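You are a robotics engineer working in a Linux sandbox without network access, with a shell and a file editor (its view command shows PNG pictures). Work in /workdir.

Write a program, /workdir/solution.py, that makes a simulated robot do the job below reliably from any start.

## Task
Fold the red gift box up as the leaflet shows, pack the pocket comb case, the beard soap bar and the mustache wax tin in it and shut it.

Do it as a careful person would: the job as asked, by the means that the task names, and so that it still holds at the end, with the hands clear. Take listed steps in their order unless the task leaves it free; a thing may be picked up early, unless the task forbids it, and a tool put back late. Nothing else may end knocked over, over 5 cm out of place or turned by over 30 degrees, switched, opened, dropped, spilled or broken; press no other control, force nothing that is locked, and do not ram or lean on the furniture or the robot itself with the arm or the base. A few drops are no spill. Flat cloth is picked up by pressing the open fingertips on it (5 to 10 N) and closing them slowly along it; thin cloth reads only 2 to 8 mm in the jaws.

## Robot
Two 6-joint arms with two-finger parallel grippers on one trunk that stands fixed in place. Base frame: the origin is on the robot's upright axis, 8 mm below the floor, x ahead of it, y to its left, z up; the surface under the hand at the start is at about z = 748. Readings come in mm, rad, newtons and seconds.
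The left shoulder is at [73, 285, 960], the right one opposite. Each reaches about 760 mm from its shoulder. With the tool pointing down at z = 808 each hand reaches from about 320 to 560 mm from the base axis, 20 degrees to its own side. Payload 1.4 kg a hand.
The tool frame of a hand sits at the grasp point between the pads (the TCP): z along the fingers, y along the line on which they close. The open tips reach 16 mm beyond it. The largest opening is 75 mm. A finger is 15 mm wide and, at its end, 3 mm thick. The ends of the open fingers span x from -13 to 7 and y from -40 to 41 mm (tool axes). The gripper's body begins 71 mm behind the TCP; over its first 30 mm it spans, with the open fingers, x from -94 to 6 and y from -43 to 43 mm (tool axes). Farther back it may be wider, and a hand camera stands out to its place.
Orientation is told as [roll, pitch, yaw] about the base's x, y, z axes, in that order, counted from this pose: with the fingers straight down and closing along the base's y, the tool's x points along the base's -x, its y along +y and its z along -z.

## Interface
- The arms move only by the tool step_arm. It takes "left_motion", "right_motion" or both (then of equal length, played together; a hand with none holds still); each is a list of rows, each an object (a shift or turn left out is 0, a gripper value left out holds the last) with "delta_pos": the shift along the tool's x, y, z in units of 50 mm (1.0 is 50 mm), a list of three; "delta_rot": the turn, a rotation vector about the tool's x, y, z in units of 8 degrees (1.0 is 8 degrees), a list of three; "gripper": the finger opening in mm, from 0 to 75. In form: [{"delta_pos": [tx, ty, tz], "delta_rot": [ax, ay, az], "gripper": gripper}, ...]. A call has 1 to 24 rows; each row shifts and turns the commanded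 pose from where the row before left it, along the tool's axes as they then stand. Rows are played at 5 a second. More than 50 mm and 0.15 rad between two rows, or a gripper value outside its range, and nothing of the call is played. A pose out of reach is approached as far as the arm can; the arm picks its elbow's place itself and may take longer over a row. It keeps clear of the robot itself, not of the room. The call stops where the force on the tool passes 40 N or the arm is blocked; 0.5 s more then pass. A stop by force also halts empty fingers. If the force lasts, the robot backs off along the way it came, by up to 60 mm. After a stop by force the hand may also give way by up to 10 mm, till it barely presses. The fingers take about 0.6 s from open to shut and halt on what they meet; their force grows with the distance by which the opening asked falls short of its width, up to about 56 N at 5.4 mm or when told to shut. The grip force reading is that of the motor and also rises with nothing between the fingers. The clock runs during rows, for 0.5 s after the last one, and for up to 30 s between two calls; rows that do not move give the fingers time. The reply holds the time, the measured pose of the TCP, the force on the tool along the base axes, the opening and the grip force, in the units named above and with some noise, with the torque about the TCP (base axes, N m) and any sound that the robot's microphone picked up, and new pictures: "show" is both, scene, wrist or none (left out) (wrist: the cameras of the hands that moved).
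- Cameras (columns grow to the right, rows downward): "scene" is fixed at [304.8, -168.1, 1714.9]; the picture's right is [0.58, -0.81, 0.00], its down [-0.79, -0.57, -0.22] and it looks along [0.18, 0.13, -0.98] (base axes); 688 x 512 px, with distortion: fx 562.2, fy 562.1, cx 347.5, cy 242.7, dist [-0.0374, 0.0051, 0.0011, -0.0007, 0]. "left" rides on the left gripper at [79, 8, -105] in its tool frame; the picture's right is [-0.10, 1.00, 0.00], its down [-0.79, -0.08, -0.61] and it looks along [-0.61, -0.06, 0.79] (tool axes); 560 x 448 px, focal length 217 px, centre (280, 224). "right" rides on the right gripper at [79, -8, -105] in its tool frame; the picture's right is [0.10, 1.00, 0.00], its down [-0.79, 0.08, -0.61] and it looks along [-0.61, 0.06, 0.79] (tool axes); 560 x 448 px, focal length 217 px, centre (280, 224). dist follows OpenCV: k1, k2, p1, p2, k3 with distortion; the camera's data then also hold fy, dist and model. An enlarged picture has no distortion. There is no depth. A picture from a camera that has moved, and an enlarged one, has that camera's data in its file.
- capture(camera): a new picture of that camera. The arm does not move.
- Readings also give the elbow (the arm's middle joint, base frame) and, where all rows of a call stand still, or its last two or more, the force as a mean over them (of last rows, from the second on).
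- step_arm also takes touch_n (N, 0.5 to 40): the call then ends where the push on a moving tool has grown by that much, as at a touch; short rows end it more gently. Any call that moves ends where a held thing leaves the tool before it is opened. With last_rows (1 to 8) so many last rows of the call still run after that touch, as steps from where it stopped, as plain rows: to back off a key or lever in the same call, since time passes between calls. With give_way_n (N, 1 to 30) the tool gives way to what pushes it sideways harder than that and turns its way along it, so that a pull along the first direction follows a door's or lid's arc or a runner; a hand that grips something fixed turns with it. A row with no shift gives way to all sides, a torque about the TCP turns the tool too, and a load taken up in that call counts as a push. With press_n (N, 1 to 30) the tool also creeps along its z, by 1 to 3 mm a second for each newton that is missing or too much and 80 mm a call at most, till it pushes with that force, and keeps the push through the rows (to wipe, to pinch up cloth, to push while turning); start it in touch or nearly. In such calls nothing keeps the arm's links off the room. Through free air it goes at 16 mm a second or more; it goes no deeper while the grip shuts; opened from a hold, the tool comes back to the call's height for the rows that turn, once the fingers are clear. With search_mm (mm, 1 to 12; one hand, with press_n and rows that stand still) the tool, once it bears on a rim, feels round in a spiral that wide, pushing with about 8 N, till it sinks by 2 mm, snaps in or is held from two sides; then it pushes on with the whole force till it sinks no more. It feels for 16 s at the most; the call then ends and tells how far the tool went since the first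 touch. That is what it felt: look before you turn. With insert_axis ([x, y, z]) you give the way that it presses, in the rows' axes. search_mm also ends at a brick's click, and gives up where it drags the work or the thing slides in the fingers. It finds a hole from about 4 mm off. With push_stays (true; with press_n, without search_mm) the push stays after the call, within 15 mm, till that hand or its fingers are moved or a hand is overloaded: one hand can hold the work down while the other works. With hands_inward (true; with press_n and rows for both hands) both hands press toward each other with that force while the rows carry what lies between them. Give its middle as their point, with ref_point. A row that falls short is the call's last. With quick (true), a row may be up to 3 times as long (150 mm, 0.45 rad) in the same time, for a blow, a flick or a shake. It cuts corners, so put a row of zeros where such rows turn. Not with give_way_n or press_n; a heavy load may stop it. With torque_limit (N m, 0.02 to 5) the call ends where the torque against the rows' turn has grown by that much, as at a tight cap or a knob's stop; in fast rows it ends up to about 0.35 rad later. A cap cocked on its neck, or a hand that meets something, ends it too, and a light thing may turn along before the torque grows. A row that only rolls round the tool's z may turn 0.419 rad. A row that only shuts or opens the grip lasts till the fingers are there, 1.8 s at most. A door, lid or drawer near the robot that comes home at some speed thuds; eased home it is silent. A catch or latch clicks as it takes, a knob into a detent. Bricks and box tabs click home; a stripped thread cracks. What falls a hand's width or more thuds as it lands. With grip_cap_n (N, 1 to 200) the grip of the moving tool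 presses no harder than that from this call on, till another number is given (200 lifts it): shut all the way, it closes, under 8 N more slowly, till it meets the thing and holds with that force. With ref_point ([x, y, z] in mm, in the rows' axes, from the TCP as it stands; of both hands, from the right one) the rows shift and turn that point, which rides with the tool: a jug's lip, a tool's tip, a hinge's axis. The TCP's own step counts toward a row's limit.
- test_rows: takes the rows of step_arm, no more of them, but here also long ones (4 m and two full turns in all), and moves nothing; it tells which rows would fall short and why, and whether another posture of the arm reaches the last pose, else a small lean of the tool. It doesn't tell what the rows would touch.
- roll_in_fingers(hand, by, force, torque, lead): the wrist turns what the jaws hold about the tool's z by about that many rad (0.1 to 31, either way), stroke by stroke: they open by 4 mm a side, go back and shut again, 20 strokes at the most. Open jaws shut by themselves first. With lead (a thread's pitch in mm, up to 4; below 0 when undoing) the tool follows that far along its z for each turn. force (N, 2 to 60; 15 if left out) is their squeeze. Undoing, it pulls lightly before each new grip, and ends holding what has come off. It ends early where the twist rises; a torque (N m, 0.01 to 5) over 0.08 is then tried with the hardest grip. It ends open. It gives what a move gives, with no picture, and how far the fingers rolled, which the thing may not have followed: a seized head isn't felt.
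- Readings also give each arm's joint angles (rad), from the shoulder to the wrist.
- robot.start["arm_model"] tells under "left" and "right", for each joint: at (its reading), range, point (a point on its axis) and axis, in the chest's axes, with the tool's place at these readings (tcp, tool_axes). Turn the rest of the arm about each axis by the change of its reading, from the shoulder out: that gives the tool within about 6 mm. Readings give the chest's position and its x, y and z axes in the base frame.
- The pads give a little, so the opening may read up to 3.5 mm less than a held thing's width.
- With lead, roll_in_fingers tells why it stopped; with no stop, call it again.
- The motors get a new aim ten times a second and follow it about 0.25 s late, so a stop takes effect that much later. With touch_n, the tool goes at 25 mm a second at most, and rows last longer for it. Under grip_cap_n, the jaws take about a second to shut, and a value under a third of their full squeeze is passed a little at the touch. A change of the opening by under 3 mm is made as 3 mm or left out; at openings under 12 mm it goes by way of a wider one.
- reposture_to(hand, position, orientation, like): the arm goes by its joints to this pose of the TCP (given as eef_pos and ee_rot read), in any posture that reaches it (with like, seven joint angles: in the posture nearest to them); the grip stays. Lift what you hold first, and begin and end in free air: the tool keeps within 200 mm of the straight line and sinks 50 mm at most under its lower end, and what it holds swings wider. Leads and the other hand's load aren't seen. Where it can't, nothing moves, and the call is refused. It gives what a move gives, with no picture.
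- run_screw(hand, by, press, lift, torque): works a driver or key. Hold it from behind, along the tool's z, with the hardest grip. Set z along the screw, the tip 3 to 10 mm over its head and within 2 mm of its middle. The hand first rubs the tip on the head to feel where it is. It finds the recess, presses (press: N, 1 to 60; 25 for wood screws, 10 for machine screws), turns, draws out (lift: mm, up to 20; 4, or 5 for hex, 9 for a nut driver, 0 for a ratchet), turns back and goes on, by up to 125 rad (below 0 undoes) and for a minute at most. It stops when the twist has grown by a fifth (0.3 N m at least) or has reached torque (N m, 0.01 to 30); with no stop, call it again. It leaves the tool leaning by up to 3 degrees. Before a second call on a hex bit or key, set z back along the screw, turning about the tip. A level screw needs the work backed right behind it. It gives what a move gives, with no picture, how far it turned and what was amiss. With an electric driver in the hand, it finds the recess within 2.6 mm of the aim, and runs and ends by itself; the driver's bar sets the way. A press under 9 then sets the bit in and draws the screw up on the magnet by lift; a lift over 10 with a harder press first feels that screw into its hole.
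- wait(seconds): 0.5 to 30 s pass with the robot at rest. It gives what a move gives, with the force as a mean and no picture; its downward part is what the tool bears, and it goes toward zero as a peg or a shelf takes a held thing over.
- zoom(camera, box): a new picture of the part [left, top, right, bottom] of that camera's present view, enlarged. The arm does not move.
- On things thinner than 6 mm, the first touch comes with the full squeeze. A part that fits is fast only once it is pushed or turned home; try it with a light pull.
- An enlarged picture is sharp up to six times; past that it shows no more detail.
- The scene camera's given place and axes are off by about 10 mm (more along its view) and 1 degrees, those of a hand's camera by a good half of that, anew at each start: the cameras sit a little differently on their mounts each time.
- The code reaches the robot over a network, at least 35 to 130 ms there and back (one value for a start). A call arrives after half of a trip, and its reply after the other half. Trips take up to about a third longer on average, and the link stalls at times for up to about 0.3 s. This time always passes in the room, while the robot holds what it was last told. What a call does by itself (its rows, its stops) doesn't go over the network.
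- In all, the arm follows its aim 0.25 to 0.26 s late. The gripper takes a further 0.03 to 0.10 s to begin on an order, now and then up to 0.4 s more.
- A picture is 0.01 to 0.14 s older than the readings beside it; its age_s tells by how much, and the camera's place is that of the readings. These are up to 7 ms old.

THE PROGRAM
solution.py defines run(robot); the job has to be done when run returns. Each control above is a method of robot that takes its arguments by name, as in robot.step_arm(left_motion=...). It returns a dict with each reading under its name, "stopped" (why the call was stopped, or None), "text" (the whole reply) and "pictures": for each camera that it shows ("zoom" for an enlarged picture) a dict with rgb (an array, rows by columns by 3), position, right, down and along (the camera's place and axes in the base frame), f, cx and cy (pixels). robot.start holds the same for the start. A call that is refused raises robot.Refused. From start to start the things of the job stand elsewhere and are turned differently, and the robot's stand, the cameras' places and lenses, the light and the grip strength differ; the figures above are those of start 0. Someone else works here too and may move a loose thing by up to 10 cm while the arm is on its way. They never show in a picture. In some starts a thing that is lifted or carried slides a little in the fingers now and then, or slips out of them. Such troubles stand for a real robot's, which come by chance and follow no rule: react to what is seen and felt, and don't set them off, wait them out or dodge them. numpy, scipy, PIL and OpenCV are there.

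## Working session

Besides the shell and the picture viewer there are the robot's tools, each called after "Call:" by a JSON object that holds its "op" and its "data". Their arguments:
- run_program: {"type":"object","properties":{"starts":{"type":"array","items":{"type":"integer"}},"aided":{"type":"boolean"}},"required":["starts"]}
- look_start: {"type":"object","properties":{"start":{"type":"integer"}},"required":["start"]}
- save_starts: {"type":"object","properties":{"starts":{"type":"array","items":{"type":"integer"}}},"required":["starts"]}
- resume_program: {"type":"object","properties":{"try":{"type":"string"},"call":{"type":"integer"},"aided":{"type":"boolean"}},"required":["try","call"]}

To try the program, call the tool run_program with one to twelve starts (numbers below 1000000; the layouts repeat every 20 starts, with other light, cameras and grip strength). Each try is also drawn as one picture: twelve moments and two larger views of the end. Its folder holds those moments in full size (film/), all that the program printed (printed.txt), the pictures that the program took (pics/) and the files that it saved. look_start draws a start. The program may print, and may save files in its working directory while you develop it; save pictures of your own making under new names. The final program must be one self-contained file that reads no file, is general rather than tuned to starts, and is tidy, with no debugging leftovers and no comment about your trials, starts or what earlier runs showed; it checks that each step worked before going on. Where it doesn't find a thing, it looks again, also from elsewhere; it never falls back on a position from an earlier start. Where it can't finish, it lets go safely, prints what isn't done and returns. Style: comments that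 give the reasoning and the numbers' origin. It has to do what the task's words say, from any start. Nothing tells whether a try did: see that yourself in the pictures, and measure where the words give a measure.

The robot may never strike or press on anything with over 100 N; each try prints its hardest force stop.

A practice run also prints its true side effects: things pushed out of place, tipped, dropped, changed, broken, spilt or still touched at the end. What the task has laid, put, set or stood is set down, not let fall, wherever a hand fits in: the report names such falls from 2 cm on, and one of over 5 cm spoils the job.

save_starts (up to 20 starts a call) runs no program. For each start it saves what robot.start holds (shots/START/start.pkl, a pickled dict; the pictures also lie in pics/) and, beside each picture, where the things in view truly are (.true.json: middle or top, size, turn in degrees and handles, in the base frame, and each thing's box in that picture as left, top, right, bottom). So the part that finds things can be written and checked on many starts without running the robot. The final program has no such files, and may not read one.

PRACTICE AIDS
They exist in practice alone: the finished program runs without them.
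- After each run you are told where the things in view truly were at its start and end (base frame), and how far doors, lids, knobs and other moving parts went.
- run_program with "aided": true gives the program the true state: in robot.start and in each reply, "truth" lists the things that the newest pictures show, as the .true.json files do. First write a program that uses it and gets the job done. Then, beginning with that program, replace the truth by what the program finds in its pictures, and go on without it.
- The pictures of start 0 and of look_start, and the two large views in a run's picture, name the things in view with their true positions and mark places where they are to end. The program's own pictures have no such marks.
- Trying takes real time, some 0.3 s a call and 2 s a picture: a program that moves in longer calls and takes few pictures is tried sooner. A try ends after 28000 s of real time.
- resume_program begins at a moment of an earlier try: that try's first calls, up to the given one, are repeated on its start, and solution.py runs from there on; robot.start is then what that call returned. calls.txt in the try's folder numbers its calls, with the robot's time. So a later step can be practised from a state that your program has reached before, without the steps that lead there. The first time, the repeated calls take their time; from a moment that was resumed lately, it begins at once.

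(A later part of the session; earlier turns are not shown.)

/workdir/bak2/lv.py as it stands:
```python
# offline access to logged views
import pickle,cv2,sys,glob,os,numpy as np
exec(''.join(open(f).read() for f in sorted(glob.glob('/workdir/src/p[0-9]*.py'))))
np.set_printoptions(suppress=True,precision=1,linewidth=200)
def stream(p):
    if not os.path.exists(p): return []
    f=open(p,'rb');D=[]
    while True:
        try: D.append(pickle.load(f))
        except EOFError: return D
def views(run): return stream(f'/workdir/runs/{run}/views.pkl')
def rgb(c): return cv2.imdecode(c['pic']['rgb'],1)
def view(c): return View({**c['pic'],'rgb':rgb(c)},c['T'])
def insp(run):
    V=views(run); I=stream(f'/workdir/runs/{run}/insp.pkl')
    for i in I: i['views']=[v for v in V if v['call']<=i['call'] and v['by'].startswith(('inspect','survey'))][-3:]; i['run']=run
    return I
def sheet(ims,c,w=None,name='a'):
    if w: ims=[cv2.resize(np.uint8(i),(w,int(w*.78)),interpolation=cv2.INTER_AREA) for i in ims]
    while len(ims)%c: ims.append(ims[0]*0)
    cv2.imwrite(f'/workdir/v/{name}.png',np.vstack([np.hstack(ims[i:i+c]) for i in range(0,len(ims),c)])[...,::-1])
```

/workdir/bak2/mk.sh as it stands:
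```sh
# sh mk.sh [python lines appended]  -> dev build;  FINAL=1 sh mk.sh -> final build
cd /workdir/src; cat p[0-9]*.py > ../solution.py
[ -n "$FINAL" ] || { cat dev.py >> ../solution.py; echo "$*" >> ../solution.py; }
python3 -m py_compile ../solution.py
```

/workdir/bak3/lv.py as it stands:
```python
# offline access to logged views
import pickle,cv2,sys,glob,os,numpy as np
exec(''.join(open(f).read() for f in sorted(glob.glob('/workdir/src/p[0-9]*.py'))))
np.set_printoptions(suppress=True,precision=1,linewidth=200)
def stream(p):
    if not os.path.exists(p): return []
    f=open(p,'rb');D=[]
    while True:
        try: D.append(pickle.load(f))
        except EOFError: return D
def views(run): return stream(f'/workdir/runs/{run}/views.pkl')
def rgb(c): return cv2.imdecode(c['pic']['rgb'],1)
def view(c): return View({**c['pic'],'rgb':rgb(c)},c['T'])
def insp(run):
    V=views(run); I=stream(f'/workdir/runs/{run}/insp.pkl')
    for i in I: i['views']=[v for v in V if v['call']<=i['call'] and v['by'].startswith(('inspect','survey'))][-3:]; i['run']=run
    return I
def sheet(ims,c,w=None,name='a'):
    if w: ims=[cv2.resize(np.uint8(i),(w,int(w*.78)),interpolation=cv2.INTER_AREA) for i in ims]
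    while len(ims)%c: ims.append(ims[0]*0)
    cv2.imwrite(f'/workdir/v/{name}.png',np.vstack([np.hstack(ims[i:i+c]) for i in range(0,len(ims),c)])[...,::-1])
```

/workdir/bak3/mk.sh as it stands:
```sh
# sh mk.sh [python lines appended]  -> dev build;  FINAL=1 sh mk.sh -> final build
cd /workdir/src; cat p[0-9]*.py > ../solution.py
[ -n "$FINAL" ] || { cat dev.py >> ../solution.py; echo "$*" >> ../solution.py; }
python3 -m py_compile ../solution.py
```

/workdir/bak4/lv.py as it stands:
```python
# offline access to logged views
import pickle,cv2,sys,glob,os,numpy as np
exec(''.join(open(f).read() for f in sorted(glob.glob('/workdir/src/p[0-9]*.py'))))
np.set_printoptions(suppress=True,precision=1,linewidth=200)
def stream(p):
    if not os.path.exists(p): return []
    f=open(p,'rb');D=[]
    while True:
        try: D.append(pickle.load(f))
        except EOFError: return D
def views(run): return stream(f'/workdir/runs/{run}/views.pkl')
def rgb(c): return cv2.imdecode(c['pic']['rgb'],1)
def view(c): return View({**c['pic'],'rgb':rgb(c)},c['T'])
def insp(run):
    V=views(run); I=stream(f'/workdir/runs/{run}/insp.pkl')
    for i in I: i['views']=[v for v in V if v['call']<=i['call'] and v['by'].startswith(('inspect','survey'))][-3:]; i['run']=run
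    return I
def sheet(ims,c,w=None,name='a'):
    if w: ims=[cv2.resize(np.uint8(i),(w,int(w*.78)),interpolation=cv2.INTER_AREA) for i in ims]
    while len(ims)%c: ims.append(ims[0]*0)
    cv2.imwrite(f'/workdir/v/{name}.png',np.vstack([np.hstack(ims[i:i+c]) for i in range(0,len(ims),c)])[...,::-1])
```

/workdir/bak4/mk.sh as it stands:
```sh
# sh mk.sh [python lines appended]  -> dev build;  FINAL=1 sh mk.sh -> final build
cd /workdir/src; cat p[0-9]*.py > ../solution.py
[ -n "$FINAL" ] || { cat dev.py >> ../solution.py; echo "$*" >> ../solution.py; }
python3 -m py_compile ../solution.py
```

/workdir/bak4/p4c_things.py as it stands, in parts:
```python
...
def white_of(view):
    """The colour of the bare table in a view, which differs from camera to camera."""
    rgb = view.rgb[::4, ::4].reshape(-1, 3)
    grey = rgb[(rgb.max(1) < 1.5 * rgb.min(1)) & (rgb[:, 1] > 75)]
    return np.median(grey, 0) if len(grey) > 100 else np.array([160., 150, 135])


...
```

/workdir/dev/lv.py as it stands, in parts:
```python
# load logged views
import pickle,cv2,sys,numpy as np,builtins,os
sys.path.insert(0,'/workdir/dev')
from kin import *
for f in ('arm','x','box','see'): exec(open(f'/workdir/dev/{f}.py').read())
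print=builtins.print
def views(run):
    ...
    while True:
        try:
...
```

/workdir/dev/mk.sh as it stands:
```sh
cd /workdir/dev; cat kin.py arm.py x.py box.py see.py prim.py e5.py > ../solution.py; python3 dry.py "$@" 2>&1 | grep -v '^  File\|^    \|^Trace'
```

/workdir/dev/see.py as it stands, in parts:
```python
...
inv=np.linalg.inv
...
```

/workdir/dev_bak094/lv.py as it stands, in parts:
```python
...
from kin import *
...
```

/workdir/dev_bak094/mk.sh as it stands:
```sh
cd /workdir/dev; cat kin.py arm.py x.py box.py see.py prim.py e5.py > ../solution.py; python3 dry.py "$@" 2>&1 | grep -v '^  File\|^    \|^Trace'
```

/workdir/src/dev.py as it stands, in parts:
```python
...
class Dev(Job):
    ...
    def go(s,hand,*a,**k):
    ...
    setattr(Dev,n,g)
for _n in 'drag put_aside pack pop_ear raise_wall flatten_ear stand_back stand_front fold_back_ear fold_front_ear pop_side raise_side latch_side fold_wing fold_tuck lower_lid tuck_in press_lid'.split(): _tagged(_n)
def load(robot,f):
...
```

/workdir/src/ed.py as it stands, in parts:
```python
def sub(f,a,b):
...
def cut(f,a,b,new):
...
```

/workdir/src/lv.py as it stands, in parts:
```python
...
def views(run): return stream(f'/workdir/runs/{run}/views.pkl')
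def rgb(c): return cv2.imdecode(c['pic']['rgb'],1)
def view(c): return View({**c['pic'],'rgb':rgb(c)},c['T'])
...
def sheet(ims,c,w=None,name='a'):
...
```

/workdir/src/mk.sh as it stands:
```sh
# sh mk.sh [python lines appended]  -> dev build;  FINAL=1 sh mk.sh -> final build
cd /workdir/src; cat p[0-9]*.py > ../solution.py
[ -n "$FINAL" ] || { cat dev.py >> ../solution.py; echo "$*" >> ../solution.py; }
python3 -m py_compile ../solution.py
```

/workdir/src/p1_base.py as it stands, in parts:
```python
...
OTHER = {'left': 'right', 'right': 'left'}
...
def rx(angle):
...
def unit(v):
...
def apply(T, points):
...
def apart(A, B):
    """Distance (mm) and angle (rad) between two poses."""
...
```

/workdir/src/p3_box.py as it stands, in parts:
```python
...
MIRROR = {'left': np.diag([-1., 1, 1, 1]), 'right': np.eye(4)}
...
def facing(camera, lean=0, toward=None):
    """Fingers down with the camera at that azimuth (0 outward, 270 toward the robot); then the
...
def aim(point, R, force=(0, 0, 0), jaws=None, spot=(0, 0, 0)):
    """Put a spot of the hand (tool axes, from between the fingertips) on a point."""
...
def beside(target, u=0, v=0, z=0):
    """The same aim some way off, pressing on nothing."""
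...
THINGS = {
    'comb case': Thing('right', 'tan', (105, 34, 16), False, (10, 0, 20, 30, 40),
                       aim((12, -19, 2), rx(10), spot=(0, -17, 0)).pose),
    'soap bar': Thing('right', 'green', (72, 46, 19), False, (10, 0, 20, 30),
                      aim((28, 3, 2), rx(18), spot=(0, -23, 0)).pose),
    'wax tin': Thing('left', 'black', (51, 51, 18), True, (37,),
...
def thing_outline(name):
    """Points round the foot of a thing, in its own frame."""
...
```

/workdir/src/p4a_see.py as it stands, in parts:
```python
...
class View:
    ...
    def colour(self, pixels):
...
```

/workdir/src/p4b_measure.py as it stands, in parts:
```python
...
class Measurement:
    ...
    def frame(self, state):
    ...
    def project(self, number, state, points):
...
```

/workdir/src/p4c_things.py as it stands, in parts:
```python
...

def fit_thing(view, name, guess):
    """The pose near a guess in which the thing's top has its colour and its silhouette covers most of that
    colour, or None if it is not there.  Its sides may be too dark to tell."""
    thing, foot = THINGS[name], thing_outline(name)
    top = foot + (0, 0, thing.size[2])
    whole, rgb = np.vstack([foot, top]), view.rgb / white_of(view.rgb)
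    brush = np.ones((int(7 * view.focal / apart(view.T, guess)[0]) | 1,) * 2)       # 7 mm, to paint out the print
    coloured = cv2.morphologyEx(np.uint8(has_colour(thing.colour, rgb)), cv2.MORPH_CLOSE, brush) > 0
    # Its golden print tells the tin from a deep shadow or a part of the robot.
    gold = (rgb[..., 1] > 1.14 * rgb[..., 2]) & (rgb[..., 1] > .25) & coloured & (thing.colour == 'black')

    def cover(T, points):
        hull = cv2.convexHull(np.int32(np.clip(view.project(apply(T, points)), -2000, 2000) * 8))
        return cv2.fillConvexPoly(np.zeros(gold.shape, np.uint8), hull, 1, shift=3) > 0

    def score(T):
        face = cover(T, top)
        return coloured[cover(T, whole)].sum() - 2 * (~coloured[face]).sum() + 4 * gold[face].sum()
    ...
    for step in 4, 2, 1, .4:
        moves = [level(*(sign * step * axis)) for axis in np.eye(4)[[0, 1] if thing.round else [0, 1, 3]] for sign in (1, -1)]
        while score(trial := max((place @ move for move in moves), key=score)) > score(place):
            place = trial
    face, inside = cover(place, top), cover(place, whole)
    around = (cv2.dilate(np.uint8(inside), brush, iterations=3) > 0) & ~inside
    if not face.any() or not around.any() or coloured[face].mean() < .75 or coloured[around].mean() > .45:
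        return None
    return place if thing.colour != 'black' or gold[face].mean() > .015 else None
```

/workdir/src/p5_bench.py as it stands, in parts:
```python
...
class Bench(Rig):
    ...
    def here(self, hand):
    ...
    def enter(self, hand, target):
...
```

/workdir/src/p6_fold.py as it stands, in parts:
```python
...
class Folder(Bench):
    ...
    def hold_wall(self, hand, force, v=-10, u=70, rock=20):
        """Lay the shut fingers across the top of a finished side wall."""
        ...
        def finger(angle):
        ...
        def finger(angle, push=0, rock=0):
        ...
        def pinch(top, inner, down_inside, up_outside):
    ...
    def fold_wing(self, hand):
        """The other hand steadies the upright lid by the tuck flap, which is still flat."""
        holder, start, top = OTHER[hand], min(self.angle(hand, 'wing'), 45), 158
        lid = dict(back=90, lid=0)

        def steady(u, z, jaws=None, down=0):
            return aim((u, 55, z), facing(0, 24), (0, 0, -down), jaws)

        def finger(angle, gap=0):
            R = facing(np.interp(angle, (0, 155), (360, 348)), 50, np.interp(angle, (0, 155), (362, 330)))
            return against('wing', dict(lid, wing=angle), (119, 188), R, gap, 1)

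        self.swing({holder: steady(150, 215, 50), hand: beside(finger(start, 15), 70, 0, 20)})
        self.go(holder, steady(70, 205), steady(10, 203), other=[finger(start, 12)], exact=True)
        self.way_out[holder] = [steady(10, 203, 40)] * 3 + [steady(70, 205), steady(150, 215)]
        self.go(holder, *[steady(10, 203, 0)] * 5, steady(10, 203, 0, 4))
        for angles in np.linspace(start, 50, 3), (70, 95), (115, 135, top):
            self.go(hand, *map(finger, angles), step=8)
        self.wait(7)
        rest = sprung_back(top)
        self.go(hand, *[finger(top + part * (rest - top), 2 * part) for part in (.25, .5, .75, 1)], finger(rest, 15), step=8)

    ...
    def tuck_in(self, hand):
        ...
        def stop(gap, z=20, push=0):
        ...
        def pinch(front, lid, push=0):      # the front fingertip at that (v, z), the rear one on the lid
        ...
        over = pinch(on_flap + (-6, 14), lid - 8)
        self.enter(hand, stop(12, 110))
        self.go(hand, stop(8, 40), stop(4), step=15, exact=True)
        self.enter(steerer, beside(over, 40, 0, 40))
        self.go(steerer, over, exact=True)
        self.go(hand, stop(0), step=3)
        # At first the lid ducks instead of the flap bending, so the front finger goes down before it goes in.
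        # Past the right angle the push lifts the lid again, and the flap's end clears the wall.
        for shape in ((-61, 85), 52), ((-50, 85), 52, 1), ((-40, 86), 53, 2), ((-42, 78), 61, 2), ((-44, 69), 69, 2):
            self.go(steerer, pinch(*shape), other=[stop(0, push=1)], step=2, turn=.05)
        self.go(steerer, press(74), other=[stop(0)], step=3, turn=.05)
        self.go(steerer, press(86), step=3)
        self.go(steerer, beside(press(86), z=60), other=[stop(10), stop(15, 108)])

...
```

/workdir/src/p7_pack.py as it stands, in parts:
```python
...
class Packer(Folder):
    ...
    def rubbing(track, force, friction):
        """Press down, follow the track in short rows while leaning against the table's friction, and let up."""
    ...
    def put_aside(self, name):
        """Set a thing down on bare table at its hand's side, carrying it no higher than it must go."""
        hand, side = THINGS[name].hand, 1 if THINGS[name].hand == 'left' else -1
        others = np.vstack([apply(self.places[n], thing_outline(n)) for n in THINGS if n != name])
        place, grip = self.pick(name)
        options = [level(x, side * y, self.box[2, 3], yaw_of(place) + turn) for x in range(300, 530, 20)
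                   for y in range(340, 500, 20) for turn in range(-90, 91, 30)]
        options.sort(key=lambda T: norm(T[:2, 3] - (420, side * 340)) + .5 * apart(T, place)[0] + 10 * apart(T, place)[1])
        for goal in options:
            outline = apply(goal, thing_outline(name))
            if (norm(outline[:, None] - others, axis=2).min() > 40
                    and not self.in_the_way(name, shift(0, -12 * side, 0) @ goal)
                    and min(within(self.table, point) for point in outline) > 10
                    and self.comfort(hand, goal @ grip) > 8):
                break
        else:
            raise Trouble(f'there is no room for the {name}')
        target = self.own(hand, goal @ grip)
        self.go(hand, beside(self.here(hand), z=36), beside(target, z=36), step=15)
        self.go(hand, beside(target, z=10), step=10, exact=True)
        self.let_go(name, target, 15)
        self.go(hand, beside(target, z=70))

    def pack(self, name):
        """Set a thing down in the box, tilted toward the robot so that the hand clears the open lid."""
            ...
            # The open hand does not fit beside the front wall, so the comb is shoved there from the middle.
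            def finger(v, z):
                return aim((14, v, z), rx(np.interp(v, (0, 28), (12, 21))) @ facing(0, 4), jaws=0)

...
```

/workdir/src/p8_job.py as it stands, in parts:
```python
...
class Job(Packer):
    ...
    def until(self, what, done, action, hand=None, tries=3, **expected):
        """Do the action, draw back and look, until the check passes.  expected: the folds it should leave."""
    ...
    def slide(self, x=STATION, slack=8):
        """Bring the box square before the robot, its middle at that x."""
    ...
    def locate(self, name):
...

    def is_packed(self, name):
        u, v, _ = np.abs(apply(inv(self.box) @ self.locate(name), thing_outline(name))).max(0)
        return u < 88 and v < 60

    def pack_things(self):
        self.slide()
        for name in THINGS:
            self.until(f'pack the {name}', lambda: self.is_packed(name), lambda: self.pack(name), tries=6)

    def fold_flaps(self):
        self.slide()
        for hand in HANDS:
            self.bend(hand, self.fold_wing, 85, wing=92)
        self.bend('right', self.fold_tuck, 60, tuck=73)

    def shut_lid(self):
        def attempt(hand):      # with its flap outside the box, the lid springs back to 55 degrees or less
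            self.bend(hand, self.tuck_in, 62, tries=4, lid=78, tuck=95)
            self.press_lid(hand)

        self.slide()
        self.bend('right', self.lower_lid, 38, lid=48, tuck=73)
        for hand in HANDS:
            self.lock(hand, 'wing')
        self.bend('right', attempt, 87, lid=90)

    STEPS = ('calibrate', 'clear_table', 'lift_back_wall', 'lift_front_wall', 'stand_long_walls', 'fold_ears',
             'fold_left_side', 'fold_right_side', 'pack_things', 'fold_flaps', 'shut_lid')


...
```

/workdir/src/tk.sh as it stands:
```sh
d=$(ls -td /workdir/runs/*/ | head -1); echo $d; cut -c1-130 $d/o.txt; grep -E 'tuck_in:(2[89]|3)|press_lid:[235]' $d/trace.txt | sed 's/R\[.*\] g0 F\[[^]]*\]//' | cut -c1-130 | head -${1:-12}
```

```bash
cd /workdir/src; export OMP_NUM_THREADS=1; cat > t.py <<'EOF'
from lv import *
V=[c for c in views('118_start30') if 148<c['call']<160 and c['by'].startswith('find')]
W=[c for c in views('118_start24') if c['call']==866]
print([(c['call'],c['by']) for c in V+W], W[0]['truth']['mustache wax tin']['centre'])
sheet([rgb(c) for c in V[-2:]+W],3,440)
EOF
python3 t.py; grep -E 'find (comb|wax)' /workdir/runs/118_start30/trace.txt | head -6;  grep -E 'find (wax)|no longer' /workdir/runs/118_start24/trace.txt | head -8
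```

```text
[(152, 'find:4'), (155, 'find:5'), (866, 'pick:12')] [526.0, 332.0, 739.0]
find comb case [ 519.  -211.1   24. ]
find wax tin [394.  339.4   0. ]
find comb case [ 519.  -211.1   24. ]
find comb case [ 523.  -332.1  158. ]
find comb case [ 519.4 -330.3  160. ]
find comb case [ 529.4 -350.2  156. ]
find wax tin [379.4 320.    0. ]
find wax tin [379.4 320.    0. ]
find wax tin [419.  351.6   0. ]
find wax tin [419.  351.6   0. ]
pack the wax tin: the wax tin is no longer where it was
find wax tin [515.4 327.4   0. ]
find wax tin [417.   40.4   0. ]
```

View /workdir/v/a.png

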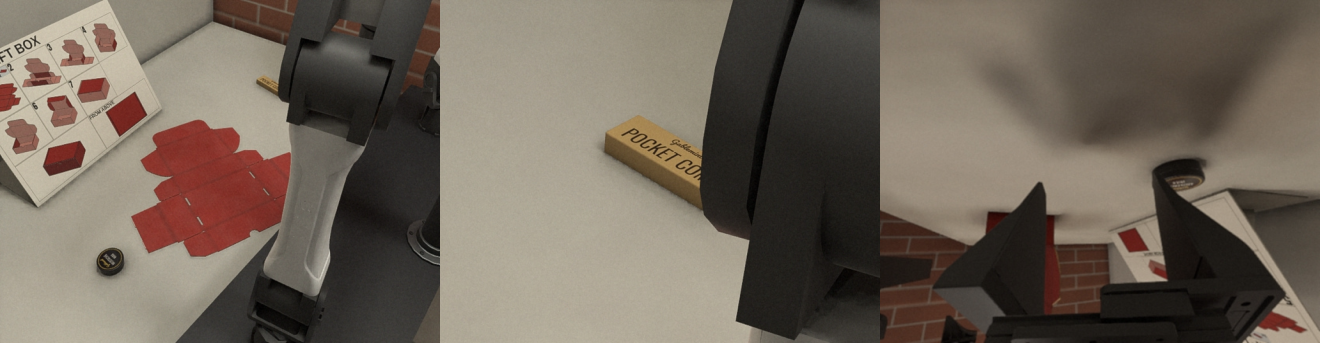

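```bash
cd /workdir/src; export OMP_NUM_THREADS=1; cat > e.py <<'EOF'
from ed import *
sub('p4c_things.py','''    # Its golden print tells the tin from a deep shadow or a part of the robot.
''','''    # The tin's side is as black as its top; only the golden print tells them apart.
''')
sub('p4c_things.py','''gold[face].mean() > .015 else None''','''has_gold_ring(view, place) else None''')
sub('p4c_things.py','''def fit_thing(''','''def has_gold_ring(view, place):
    """A thin golden ring of 22 mm radius tells the tin from a shadow, a dark wall or a part of the robot."""
    rays = unit(thing_outline('wax tin'))[:, None] * np.arange(15, 29.1, .5)[:, None] + (0, 0, THINGS['wax tin'].size[2])
    yellow = view.colour(view.project(apply(place, rays))) / white_of(view.rgb) @ (0, 1, -1)
    ridge = yellow[:, 5:-5] - np.maximum(yellow[:, :-10], yellow[:, 10:])
    return (ridge.max(1) > .025).mean() > .2        # the box's walls may hide much of it


def fit_thing(''')
sub('p6_fold.py',"45), 158","45), 153")
sub('p6_fold.py','''        for shape in ((-61, 85), 52), ((-50, 85), 52, 1), ((-40, 86), 53, 2), ((-42, 78), 61, 2), ((-44, 69), 69, 2):
            self.go(steerer, pinch(*shape), other=[stop(0, push=1)], step=2, turn=.05)
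''','''        for v, z, angle, push in (-61, 85, 51, 0), (-50, 85, 51, 1), (-41, 86, 52, 2), (-43, 78, 61, 1.5), (-45, 69, 69, 1.5):
            self.go(steerer, pinch((v, z), angle, push), other=[stop(0, push=max(1, push))], step=2, turn=.05)
''')
sub('p7_pack.py','''            if (norm(outline[:, None] - others, axis=2).min() > 40
''','''            if (norm(outline[:, None] - others, axis=2).min() > 40 and side * (goal - place)[1, 3] > 8
''')
cut('p7_pack.py','''            def finger(v, z):
''',None,'''            self.go(hand, *[self.dipped(14, 15, 32)] * 4, self.dipped(14, 28, 30), self.dipped(14, 28, 10), step=8, exact=True)
            self.go(hand, self.dipped(14, -7, 10), step=4, exact=True)
            self.go(hand, self.dipped(14, 2, 10), self.dipped(14, 4, 40), step=5)
        self.go(hand, self.here(hand)._replace(jaws=0), *way_in[::-1])

    @staticmethod
    def dipped(u, v, z):
        """Shut fingers inside the box, leaning away from the lid."""
        return aim((u, v, z), rx(np.interp(v, (-28, 0, 28), (4, 12, 21))) @ facing(0, 4), jaws=0)

    def in_box(self, name):
        """A thing's pose in its hand's half of the box frame."""
        return inv(self.box @ MIRROR[THINGS[name].hand]) @ self.places[name]

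    def crowding(self, name):
        """How far (u, v) a packed thing has to move to let the lid's flaps down along the front and the sides."""
        outline = apply(self.in_box(name), thing_outline(name))
        return np.array([max(-74 - outline[:, 0].min(), 0) + min(74 - outline[:, 0].max(), 0),
                         max(-50 - outline[:, 1].min(), 0), 0])

    def ease_inward(self, name):
        """No finger fits between a thing and the wall beside it, so it is slid off under a fingertip."""
        hand, way = THINGS[name].hand, unit(self.crowding(name))
        top = apply(self.in_box(name), (0, 0, THINGS[name].size[2] + 3))
        track = [self.dipped(*(top + distance * way)) for distance in (5, 10, 15)]
        self.hold_wall(OTHER[hand], 12, v=-42, u=73, rock=18)
        over = beside(track[0], 0, -8, 70)
        self.enter(hand, beside(over, v=-20))
        self.go(hand, over, beside(track[0], z=6), step=12, exact=True)
        self.go(hand, *self.rubbing(track, 4, .4), over, beside(over, v=-20))


''')
cut('p8_job.py','''    def is_packed''','''    def fold_flaps''','''    def is_packed(self, name):
        self.locate(name)
        u, v, _ = np.abs(apply(self.in_box(name), thing_outline(name))).max(0)
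        return u < 88 and v < 60

    def pack_things(self):
        self.slide()
        for name in THINGS:
            self.until(f'pack the {name}', lambda: self.is_packed(name), lambda: self.pack(name), tries=6)

    def make_room_for_flaps(self):
        def has_room(name):
            self.locate(name)
            return not self.crowding(name).any()

        for name in THINGS:     # setting one down may have shoved another one
            self.until(f'ease the {name} inward', lambda: has_room(name), lambda: self.ease_inward(name))

''')
sub('p8_job.py',"'pack_things', ","'pack_things', 'make_room_for_flaps', ")
sub('dev.py',"drag put_aside","drag ease_inward put_aside")
EOF
python3 e.py; sh mk.sh "RESUME=('118_start36','pack_things')"; python3 tt.py "118_*" w
```

```text
21 4.5 14.2 [(5.9, '35', 104), (7.0, '28', 59), (7.0, '28', 820), (8.1, '20', 1009), (14.2, '20', 1062), (17.9, '20', 1001), (20.1, '21', 1063)]
36 3.1 4.9 [(4.7, '36', 111), (4.7, '36', 832), (4.9, '39', 137), (4.9, '39', 865), (14.3, '30', 1082), (99, '20', 1046), (99, '37', 982)]
```

Call:
{"op": "resume_program", "data": {"try": "118_start36", "call": 872, "aided": true}}

```text
start 36: the program ran to its end; ended at 1907 s after 229 calls; force stops 0; side effects: none; picture: runs/121_start36/film.png
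truly, at the start (base frame, mm): red gift box middle [409.0, -161.0, 742.0], turned -93.0 degrees; pocket comb case middle [537.0, -378.0, 749.0], turned -38.0 degrees; red gift box inside top [413.0, -161.0, 743.0], turned -93.0 degrees; beard soap bar middle [374.0, -323.0, 753.0], turned -62.0 degrees; mustache wax tin middle [380.0, 244.0, 750.0], turned -89.0 degrees; red gift box right front ear middle [320.0, -266.0, 742.0], turned to -0.0 degrees (shut 90.0, open 0.0); red gift box front wall middle [325.0, -156.0, 742.0], turned to 0.0 degrees (shut 90.0, open 0.0); red gift box right outer wall middle [403.0, -278.0, 742.0], turned to -0.0 degrees (shut 90.0, open 0.0); red gift box left front ear middle [332.0, -46.0, 742.0], turned to -0.0 degrees (shut 90.0, open 0.0); red gift box right wall top middle [401.0, -309.0, 742.0], turned to 0.0 degrees (shut 90.0, open 0.0); red gift box right inner wall middle [399.0, -340.0, 742.0], turned to 0.0 degrees (shut 90.0, open 0.0); red gift box left inner wall middle [419.0, 19.0, 742.0], turned to 0.0 degrees (shut 90.0, open 0.0); red gift box left wall top middle [417.0, -12.0, 742.0], turned to 0.0 degrees (shut 90.0, open 0.0); red gift box left outer wall middle [416.0, -43.0, 742.0], turned to -0.0 degrees (shut 90.0, open 0.0); red gift box right back ear middle [486.0, -275.0, 742.0], turned to -0.0 degrees (shut 90.0, open 0.0); red gift box back wall middle [494.0, -165.0, 742.0], turned to -0.0 degrees (shut 90.0, open 0.0)
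truly, at the end (base frame, mm): red gift box middle [388.0, 5.0, 742.0], turned -90.0 degrees; pocket comb case middle [367.0, -3.0, 751.0], turned 86.0 degrees; red gift box inside top [392.0, 5.0, 743.0], turned -90.0 degrees; beard soap bar middle [417.0, -26.0, 753.0], turned 91.0 degrees; mustache wax tin middle [413.0, 50.0, 752.0], turned 1.0 degrees; red gift box left wall top middle [388.0, 91.0, 800.0], turned to 96.1 degrees (shut 90.0, open 0.0); red gift box right wall top middle [387.0, -82.0, 800.0], turned to 88.5 degrees (shut 90.0, open 0.0); red gift box left front ear middle [357.0, 91.0, 770.0], turned to 89.5 degrees (shut 90.0, open 0.0); red gift box right front ear middle [356.0, -81.0, 770.0], turned to 89.5 degrees (shut 90.0, open 0.0); red gift box left outer wall middle [388.0, 93.0, 771.0], turned to 89.6 degrees (shut 90.0, open 0.0); red gift box right outer wall middle [387.0, -84.0, 771.0], turned to 89.6 degrees (shut 90.0, open 0.0); red gift box left inner wall middle [388.0, 88.0, 771.0], turned to 83.7 degrees (shut 90.0, open 0.0); red gift box left lid wing middle [387.0, 83.0, 776.0], turned to 93.9 degrees (shut 90.0, open 0.0); red gift box right inner wall middle [387.0, -79.0, 772.0], turned to 91.7 degrees (shut 90.0, open 0.0); red gift box right lid wing middle [387.0, -73.0, 776.0], turned to 96.2 degrees (shut 90.0, open 0.0); red gift box left back ear middle [419.0, 91.0, 769.0], turned to 89.5 degrees (shut 90.0, open 0.0)
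truly, parts that move: red gift box right front ear turns from 90 (shut) to 0 (open) degrees: -0 at the start, -30.5 to 158 on the way, 89.5 at the end; red gift box front wall turns from 90 (shut) to 0 (open) degrees: 0 at the start, 0 to 153.1 on the way, 89.3 at the end; red gift box right outer wall turns from 90 (shut) to 0 (open) degrees: -0 at the start, -0.2 to 90.5 on the way, 89.6 at the end; red gift box left front ear turns from 90 (shut) to 0 (open) degrees: -0 at the start, -28 to 158.2 on the way, 89.5 at the end; red gift box right wall top turns from 90 (shut) to 0 (open) degrees: 0 at the start, -0.6 to 98.9 on the way, 88.5 at the end; red gift box right inner wall turns from 90 (shut) to 0 (open) degrees: 0 at the start, -0.4 to 110 on the way, 91.7 at the end; red gift box left inner wall turns from 90 (shut) to 0 (open) degrees: 0 at the start, 0 to 99.8 on the way, 83.7 at the end; red gift box left wall top turns from 90 (shut) to 0 (open) degrees: 0 at the start, -0.6 to 100.8 on the way, 96.1 at the end
```

```bash
cd /workdir/src; sh tk.sh; grep ease_in /workdir/runs/121*/trace.txt | cut -c1-140; python3 th.py "121*"
```

```text
/workdir/runs/121_start36/
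  in comb [  9 -32 179]
898 ease_inward c sh0.70
  in comb [  6 -26 171]
924 ease_inward c sh0.70
  in comb [  7 -21 174]
  in soap [  30   26 -178]
  in wax  [-44  23  89]
-- make_room_for_flaps 933
951 fold_wing l sh0.68 Lw=96
969 fold_wing r sh0.66 Rw=96
1003 fold_tuck r mv[ 0 13  2] sh0.68 tk=70
-- fold_flaps 1003
1030 drag mv[ 0 -4  0] sh0.67
1058 lower_lid r sh0.72 Lw=102(94) l=51 tk=66
1085 tuck_in r l=87 tk=89
1100 press_lid r sh0.68 l=90
-- shut_lid 1100
DONE
real 467 s
1072 tuck_in:29 L[  3.1 -33.5  95.9] g66 F[0 1 1]   l=62 tk=88
1073 tuck_in:29 L[  4.2 -24.4  97.5] g55 F[0 0 1]   l=58 tk=110
1074 tuck_in:29 L[  3.9 -19.1  97.8] g45 F[ 0 -2  2]   tk=127
1075 tuck_in:29 L[  4.2 -23.5  90.3] g39 F[ 1 -1  2]  
1076 tuck_in:29 L[  3.4 -26.3  82.7] g37 F[0 0 2]   l=63
1077 tuck_in:30 L[  4.2 -43.3  77.6] g54 F[ 0 -1  1]   l=74 tk=102
1078 tuck_in:31 L[  4.1 -46.5  63.6] g57 F[1 0 3]  l=85 tk=94
1079 tuck_in:32 L[  7.2 -49.  119.8] g57 F[0 1 0]  
1092 press_lid:2  
1093 press_lid:3   l=91 tk=89
1095 press_lid:5  
886 ease_inward:7 R[  8.1 -54.2  89.6] g0 F[ 2 -2  0] 
891 ease_inward:8 R[  9.6 -29.8  22.7] g0 F[-1  0 -1] 
892 ease_inward:9 R[ 10.1 -51.7  87.7] g0 F[-1  0 -1] 
898 ease_inward c sh0.70
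912 ease_inward:7 R[  4.7 -50.2  88.8] g0 F[ 2 -3  0] 
917 ease_inward:8 R[  6.6 -23.4  22.4] g0 F[-2  2 -1] 
918 ease_inward:9 R[  7.8 -45.9  88.5] g0 F[-1  1  0] 
924 ease_inward c sh0.70
121_36 ease_inward:c(6,-26,-9) ease_inward:s(30,28,1) ease_inward:t(-45,24) ease_inward:c(7,-21,-4)
```

```bash
cd /workdir/src; rm -rf ../bak5; cp -r ../src ../bak5; sh mk.sh
```

```text
(no output)
```

Call:
{"op": "run_program", "data": {"starts": [42,43,45,46,47,49,51,52,54,58], "aided": true}}

```text
start 42: the program ran to its end; ended at 1418 s after 822 calls; force stops 0; side effects: none; picture: runs/122_start42/film.png
truly, at the start (base frame, mm): red gift box middle [294.0, -11.0, 742.0], turned -96.0 degrees; pocket comb case middle [451.0, -274.0, 749.0], turned 103.0 degrees; red gift box inside top [298.0, -12.0, 743.0], turned -96.0 degrees; beard soap bar middle [376.0, -442.0, 751.0], turned -41.0 degrees; mustache wax tin middle [416.0, 338.0, 750.0], turned 178.0 degrees; red gift box front wall middle [210.0, -2.0, 742.0], turned to 0.0 degrees (shut 90.0, open 0.0); red gift box left outer wall middle [306.0, 106.0, 742.0], turned to -0.0 degrees (shut 90.0, open 0.0); red gift box left front ear middle [223.0, 107.0, 742.0], turned to -0.0 degrees (shut 90.0, open 0.0); red gift box left wall top middle [310.0, 137.0, 742.0], turned to 0.0 degrees (shut 90.0, open 0.0); red gift box back wall middle [379.0, -20.0, 742.0], turned to -0.0 degrees (shut 90.0, open 0.0); red gift box right inner wall middle [276.0, -190.0, 742.0], turned to 0.0 degrees (shut 90.0, open 0.0); red gift box left back ear middle [389.0, 90.0, 742.0], turned to 0.0 degrees (shut 90.0, open 0.0); red gift box left inner wall middle [313.0, 167.0, 742.0], turned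 to 0.0 degrees (shut 90.0, open 0.0); red gift box right wall top middle [279.0, -159.0, 742.0], turned to 0.0 degrees (shut 90.0, open 0.0); red gift box right outer wall middle [282.0, -128.0, 742.0], turned to -0.0 degrees (shut 90.0, open 0.0); red gift box right back ear middle [366.0, -130.0, 742.0], turned to 0.0 degrees (shut 90.0, open 0.0)
truly, at the end (base frame, mm): red gift box middle [402.0, 8.0, 742.0], turned -91.0 degrees; pocket comb case middle [429.0, -355.0, 749.0], turned 163.0 degrees; red gift box inside top [406.0, 7.0, 743.0], turned -91.0 degrees; beard soap bar middle [376.0, -442.0, 751.0], turned -41.0 degrees; mustache wax tin middle [425.0, 361.0, 750.0], turned 178.0 degrees; red gift box right lid wing middle [456.0, -95.0, 857.0], turned to -1.2 degrees (shut 90.0, open 0.0); red gift box left lid wing middle [461.0, 108.0, 857.0], turned to -0.2 degrees (shut 90.0, open 0.0); red gift box left wall top middle [404.0, 94.0, 800.0], turned to 95.7 degrees (shut 90.0, open 0.0); red gift box right wall top middle [400.0, -79.0, 801.0], turned to 73.4 degrees (shut 90.0, open 0.0); red gift box left front ear middle [371.0, 94.0, 771.0], turned to 89.5 degrees (shut 90.0, open 0.0); red gift box right front ear middle [367.0, -78.0, 771.0], turned to 89.5 degrees (shut 90.0, open 0.0); red gift box left outer wall middle [404.0, 96.0, 771.0], turned to 89.6 degrees (shut 90.0, open 0.0); red gift box right outer wall middle [400.0, -81.0, 771.0], turned to 89.7 degrees (shut 90.0, open 0.0); red gift box left inner wall middle [404.0, 91.0, 771.0], turned to 83.6 degrees (shut 90.0, open 0.0); red gift box left back ear middle [435.0, 93.0, 770.0], turned to 89.5 degrees (shut 90.0, open 0.0); red gift box right back ear middle [431.0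, -79.0, 770.0], turned to 89.5 degrees (shut 90.0, open 0.0)
truly, parts that move: red gift box front wall turns from 90 (shut) to 0 (open) degrees: 0 at the start, 0 to 152.2 on the way, 87.7 at the end; red gift box left outer wall turns from 90 (shut) to 0 (open) degrees: -0 at the start, -0.4 to 90.5 on the way, 89.6 at the end; red gift box left front ear turns from 90 (shut) to 0 (open) degrees: -0 at the start, -27.6 to 156.3 on the way, 89.5 at the end; red gift box left wall top turns from 90 (shut) to 0 (open) degrees: 0 at the start, -0.8 to 100.6 on the way, 95.7 at the end; red gift box back wall turns from 90 (shut) to 0 (open) degrees: -0 at the start, -0 to 152.6 on the way, 90 at the end; red gift box right inner wall turns from 90 (shut) to 0 (open) degrees: 0 at the start, -0.2 to 109.1 on the way, 105.1 at the end; red gift box left back ear turns from 90 (shut) to 0 (open) degrees: 0 at the start, -27.6 to 155.3 on the way, 89.5 at the end; red gift box left inner wall turns from 90 (shut) to 0 (open) degrees: 0 at the start, -0.1 to 110.1 on the way, 83.6 at the end

start 43: the program ran to its end; ended at 1959 s after 1184 calls; force stops 0; side effects: none; picture: runs/122_start43/film.png
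truly, at the start (base frame, mm): red gift box middle [444.0, 45.0, 739.0], turned 85.0 degrees; pocket comb case middle [342.0, -272.0, 746.0], turned 20.0 degrees; red gift box inside top [440.0, 46.0, 740.0], turned 85.0 degrees; beard soap bar middle [234.0, -167.0, 747.0], turned -73.0 degrees; mustache wax tin middle [283.0, 230.0, 747.0], turned 34.0 degrees; red gift box lid middle [276.0, 61.0, 739.0], turned to -0.0 degrees (shut 90.0, open 0.0); red gift box back wall middle [359.0, 53.0, 739.0], turned to -0.0 degrees (shut 90.0, open 0.0); red gift box left back ear middle [351.0, -57.0, 739.0], turned to 0.0 degrees (shut 90.0, open 0.0); red gift box right lid wing middle [283.0, 162.0, 739.0], turned to 0.0 degrees (shut 90.0, open 0.0); red gift box right back ear middle [371.0, 163.0, 739.0], turned to 0.0 degrees (shut 90.0, open 0.0); red gift box left lid wing middle [265.0, -41.0, 739.0], turned to 0.0 degrees (shut 90.0, open 0.0); red gift box left inner wall middle [428.0, -134.0, 739.0], turned to 0.0 degrees (shut 90.0, open 0.0); red gift box left wall top middle [430.0, -103.0, 739.0], turned to 0.0 degrees (shut 90.0, open 0.0); red gift box tuck flap middle [195.0, 68.0, 739.0], turned to -0.0 degrees (shut 90.0, open 0.0); red gift box left outer wall middle [433.0, -72.0, 739.0], turned to -0.0 degrees (shut 90.0, open 0.0); red gift box right outer wall middle [455.0, 162.0, 739.0], turned to -0.0 degrees (shut 90.0, open 0.0)
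truly, at the end (base frame, mm): red gift box middle [388.0, -4.0, 739.0], turned -89.0 degrees; red gift box inside top [392.0, -4.0, 740.0], turned -89.0 degrees; mustache wax tin middle [411.0, 40.0, 749.0], turned 124.0 degrees; red gift box right wall top middle [389.0, -90.0, 797.0], turned to 87.8 degrees (shut 90.0, open 0.0); red gift box left wall top middle [387.0, 82.0, 797.0], turned to 94.3 degrees (shut 90.0, open 0.0); red gift box right front ear middle [357.0, -90.0, 767.0], turned to 89.5 degrees (shut 90.0, open 0.0); red gift box left front ear middle [355.0, 82.0, 767.0], turned to 89.5 degrees (shut 90.0, open 0.0); red gift box right outer wall middle [389.0, -92.0, 768.0], turned to 89.6 degrees (shut 90.0, open 0.0); red gift box left outer wall middle [387.0, 85.0, 768.0], turned to 89.6 degrees (shut 90.0, open 0.0); red gift box right inner wall middle [389.0, -88.0, 769.0], turned to 92.1 degrees (shut 90.0, open 0.0); red gift box right lid wing middle [388.0, -83.0, 773.0], turned to 92.2 degrees (shut 90.0, open 0.0); red gift box left inner wall middle [387.0, 80.0, 768.0], turned to 85.9 degrees (shut 90.0, open 0.0); red gift box left back ear middle [418.0, 83.0, 766.0], turned to 89.6 degrees (shut 90.0, open 0.0); red gift box right back ear middle [420.0, -90.0, 766.0], turned to 89.5 degrees (shut 90.0, open 0.0); red gift box lid middle [388.0, -4.0, 795.0], turned to 91.1 degrees (shut 90.0, open 0.0); red gift box front wall middle [332.0, -5.0, 768.0], turned to 89.3 degrees (shut 90.0, open 0.0)
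truly, parts that move: red gift box lid turns from 90 (shut) to 0 (open) degrees: -0 at the start, -5.3 to 91.1 on the way, 91.1 at the end; red gift box back wall turns from 90 (shut) to 0 (open) degrees: -0 at the start, -0.1 to 152.2 on the way, 91.1 at the end; red gift box left back ear turns from 90 (shut) to 0 (open) degrees: 0 at the start, -27.6 to 160 on the way, 89.6 at the end; red gift box right lid wing turns from 90 (shut) to 0 (open) degrees: 0 at the start, 0 to 155.9 on the way, 92.2 at the end; red gift box right back ear turns from 90 (shut) to 0 (open) degrees: 0 at the start, -28 to 159.2 on the way, 89.5 at the end; red gift box left lid wing turns from 90 (shut) to 0 (open) degrees: 0 at the start, -0.1 to 156.3 on the way, 92.5 at the end; red gift box left inner wall turns from 90 (shut) to 0 (open) degrees: 0 at the start, 0 to 107.5 on the way, 85.9 at the end; red gift box left wall top turns from 90 (shut) to 0 (open) degrees: 0 at the start, -1 to 99.8 on the way, 94.3 at the end

start 45: the program ran to its end; ended at 1787 s after 1083 calls; force stops 0; side effects: none; picture: runs/122_start45/film.png
truly, at the start (base frame, mm): red gift box middle [305.0, -30.0, 731.0], turned -110.0 degrees; pocket comb case middle [345.0, -309.0, 738.0], turned -39.0 degrees; red gift box inside top [309.0, -31.0, 732.0], turned -110.0 degrees; beard soap bar middle [491.0, -230.0, 740.0], turned -38.0 degrees; mustache wax tin middle [349.0, 317.0, 739.0], turned 9.0 degrees; red gift box left front ear middle [264.0, 102.0, 731.0], turned to -0.0 degrees (shut 90.0, open 0.0); red gift box left outer wall middle [345.0, 81.0, 731.0], turned to -0.0 degrees (shut 90.0, open 0.0); red gift box right back ear middle [347.0, -162.0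, 731.0], turned to 0.0 degrees (shut 90.0, open 0.0); red gift box left wall top middle [355.0, 110.0, 731.0], turned to 0.0 degrees (shut 90.0, open 0.0); red gift box front wall middle [226.0, -2.0, 731.0], turned to 0.0 degrees (shut 90.0, open 0.0); red gift box right inner wall middle [245.0, -199.0, 731.0], turned to 0.0 degrees (shut 90.0, open 0.0); red gift box right lid wing middle [432.0, -183.0, 731.0], turned to 0.0 degrees (shut 90.0, open 0.0); red gift box left inner wall middle [366.0, 139.0, 731.0], turned to 0.0 degrees (shut 90.0, open 0.0); red gift box right wall top middle [255.0, -170.0, 731.0], turned to 0.0 degrees (shut 90.0, open 0.0); red gift box right outer wall middle [266.0, -141.0, 731.0], turned to -0.0 degrees (shut 90.0, open 0.0); red gift box left back ear middle [421.0, 46.0, 731.0], turned to 0.0 degrees (shut 90.0, open 0.0)
truly, at the end (base frame, mm): red gift box middle [390.0, 7.0, 731.0], turned -91.0 degrees; red gift box inside top [394.0, 7.0, 732.0], turned -91.0 degrees; beard soap bar middle [413.0, -17.0, 742.0], turned 91.0 degrees; mustache wax tin middle [416.0, 50.0, 741.0], turned 70.0 degrees; red gift box left wall top middle [391.0, 93.0, 789.0], turned to 94.7 degrees (shut 90.0, open 0.0); red gift box right wall top middle [389.0, -79.0, 789.0], turned to 95.0 degrees (shut 90.0, open 0.0); red gift box left front ear middle [359.0, 93.0, 759.0], turned to 89.6 degrees (shut 90.0, open 0.0); red gift box left outer wall middle [391.0, 95.0, 760.0], turned to 89.6 degrees (shut 90.0, open 0.0); red gift box right outer wall middle [389.0, -82.0, 760.0], turned to 89.6 degrees (shut 90.0, open 0.0); red gift box left lid wing middle [390.0, 86.0, 765.0], turned to 91.7 degrees (shut 90.0, open 0.0); red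 gift box left inner wall middle [391.0, 90.0, 760.0], turned to 84.6 degrees (shut 90.0, open 0.0); red gift box right lid wing middle [388.0, -73.0, 765.0], turned to 89.7 degrees (shut 90.0, open 0.0); red gift box left back ear middle [422.0, 93.0, 758.0], turned to 89.7 degrees (shut 90.0, open 0.0); red gift box right back ear middle [420.0, -80.0, 758.0], turned to 89.5 degrees (shut 90.0, open 0.0); red gift box lid middle [390.0, 7.0, 787.0], turned to 91.1 degrees (shut 90.0, open 0.0); red gift box front wall middle [334.0, 7.0, 760.0], turned to 89.3 degrees (shut 90.0, open 0.0)
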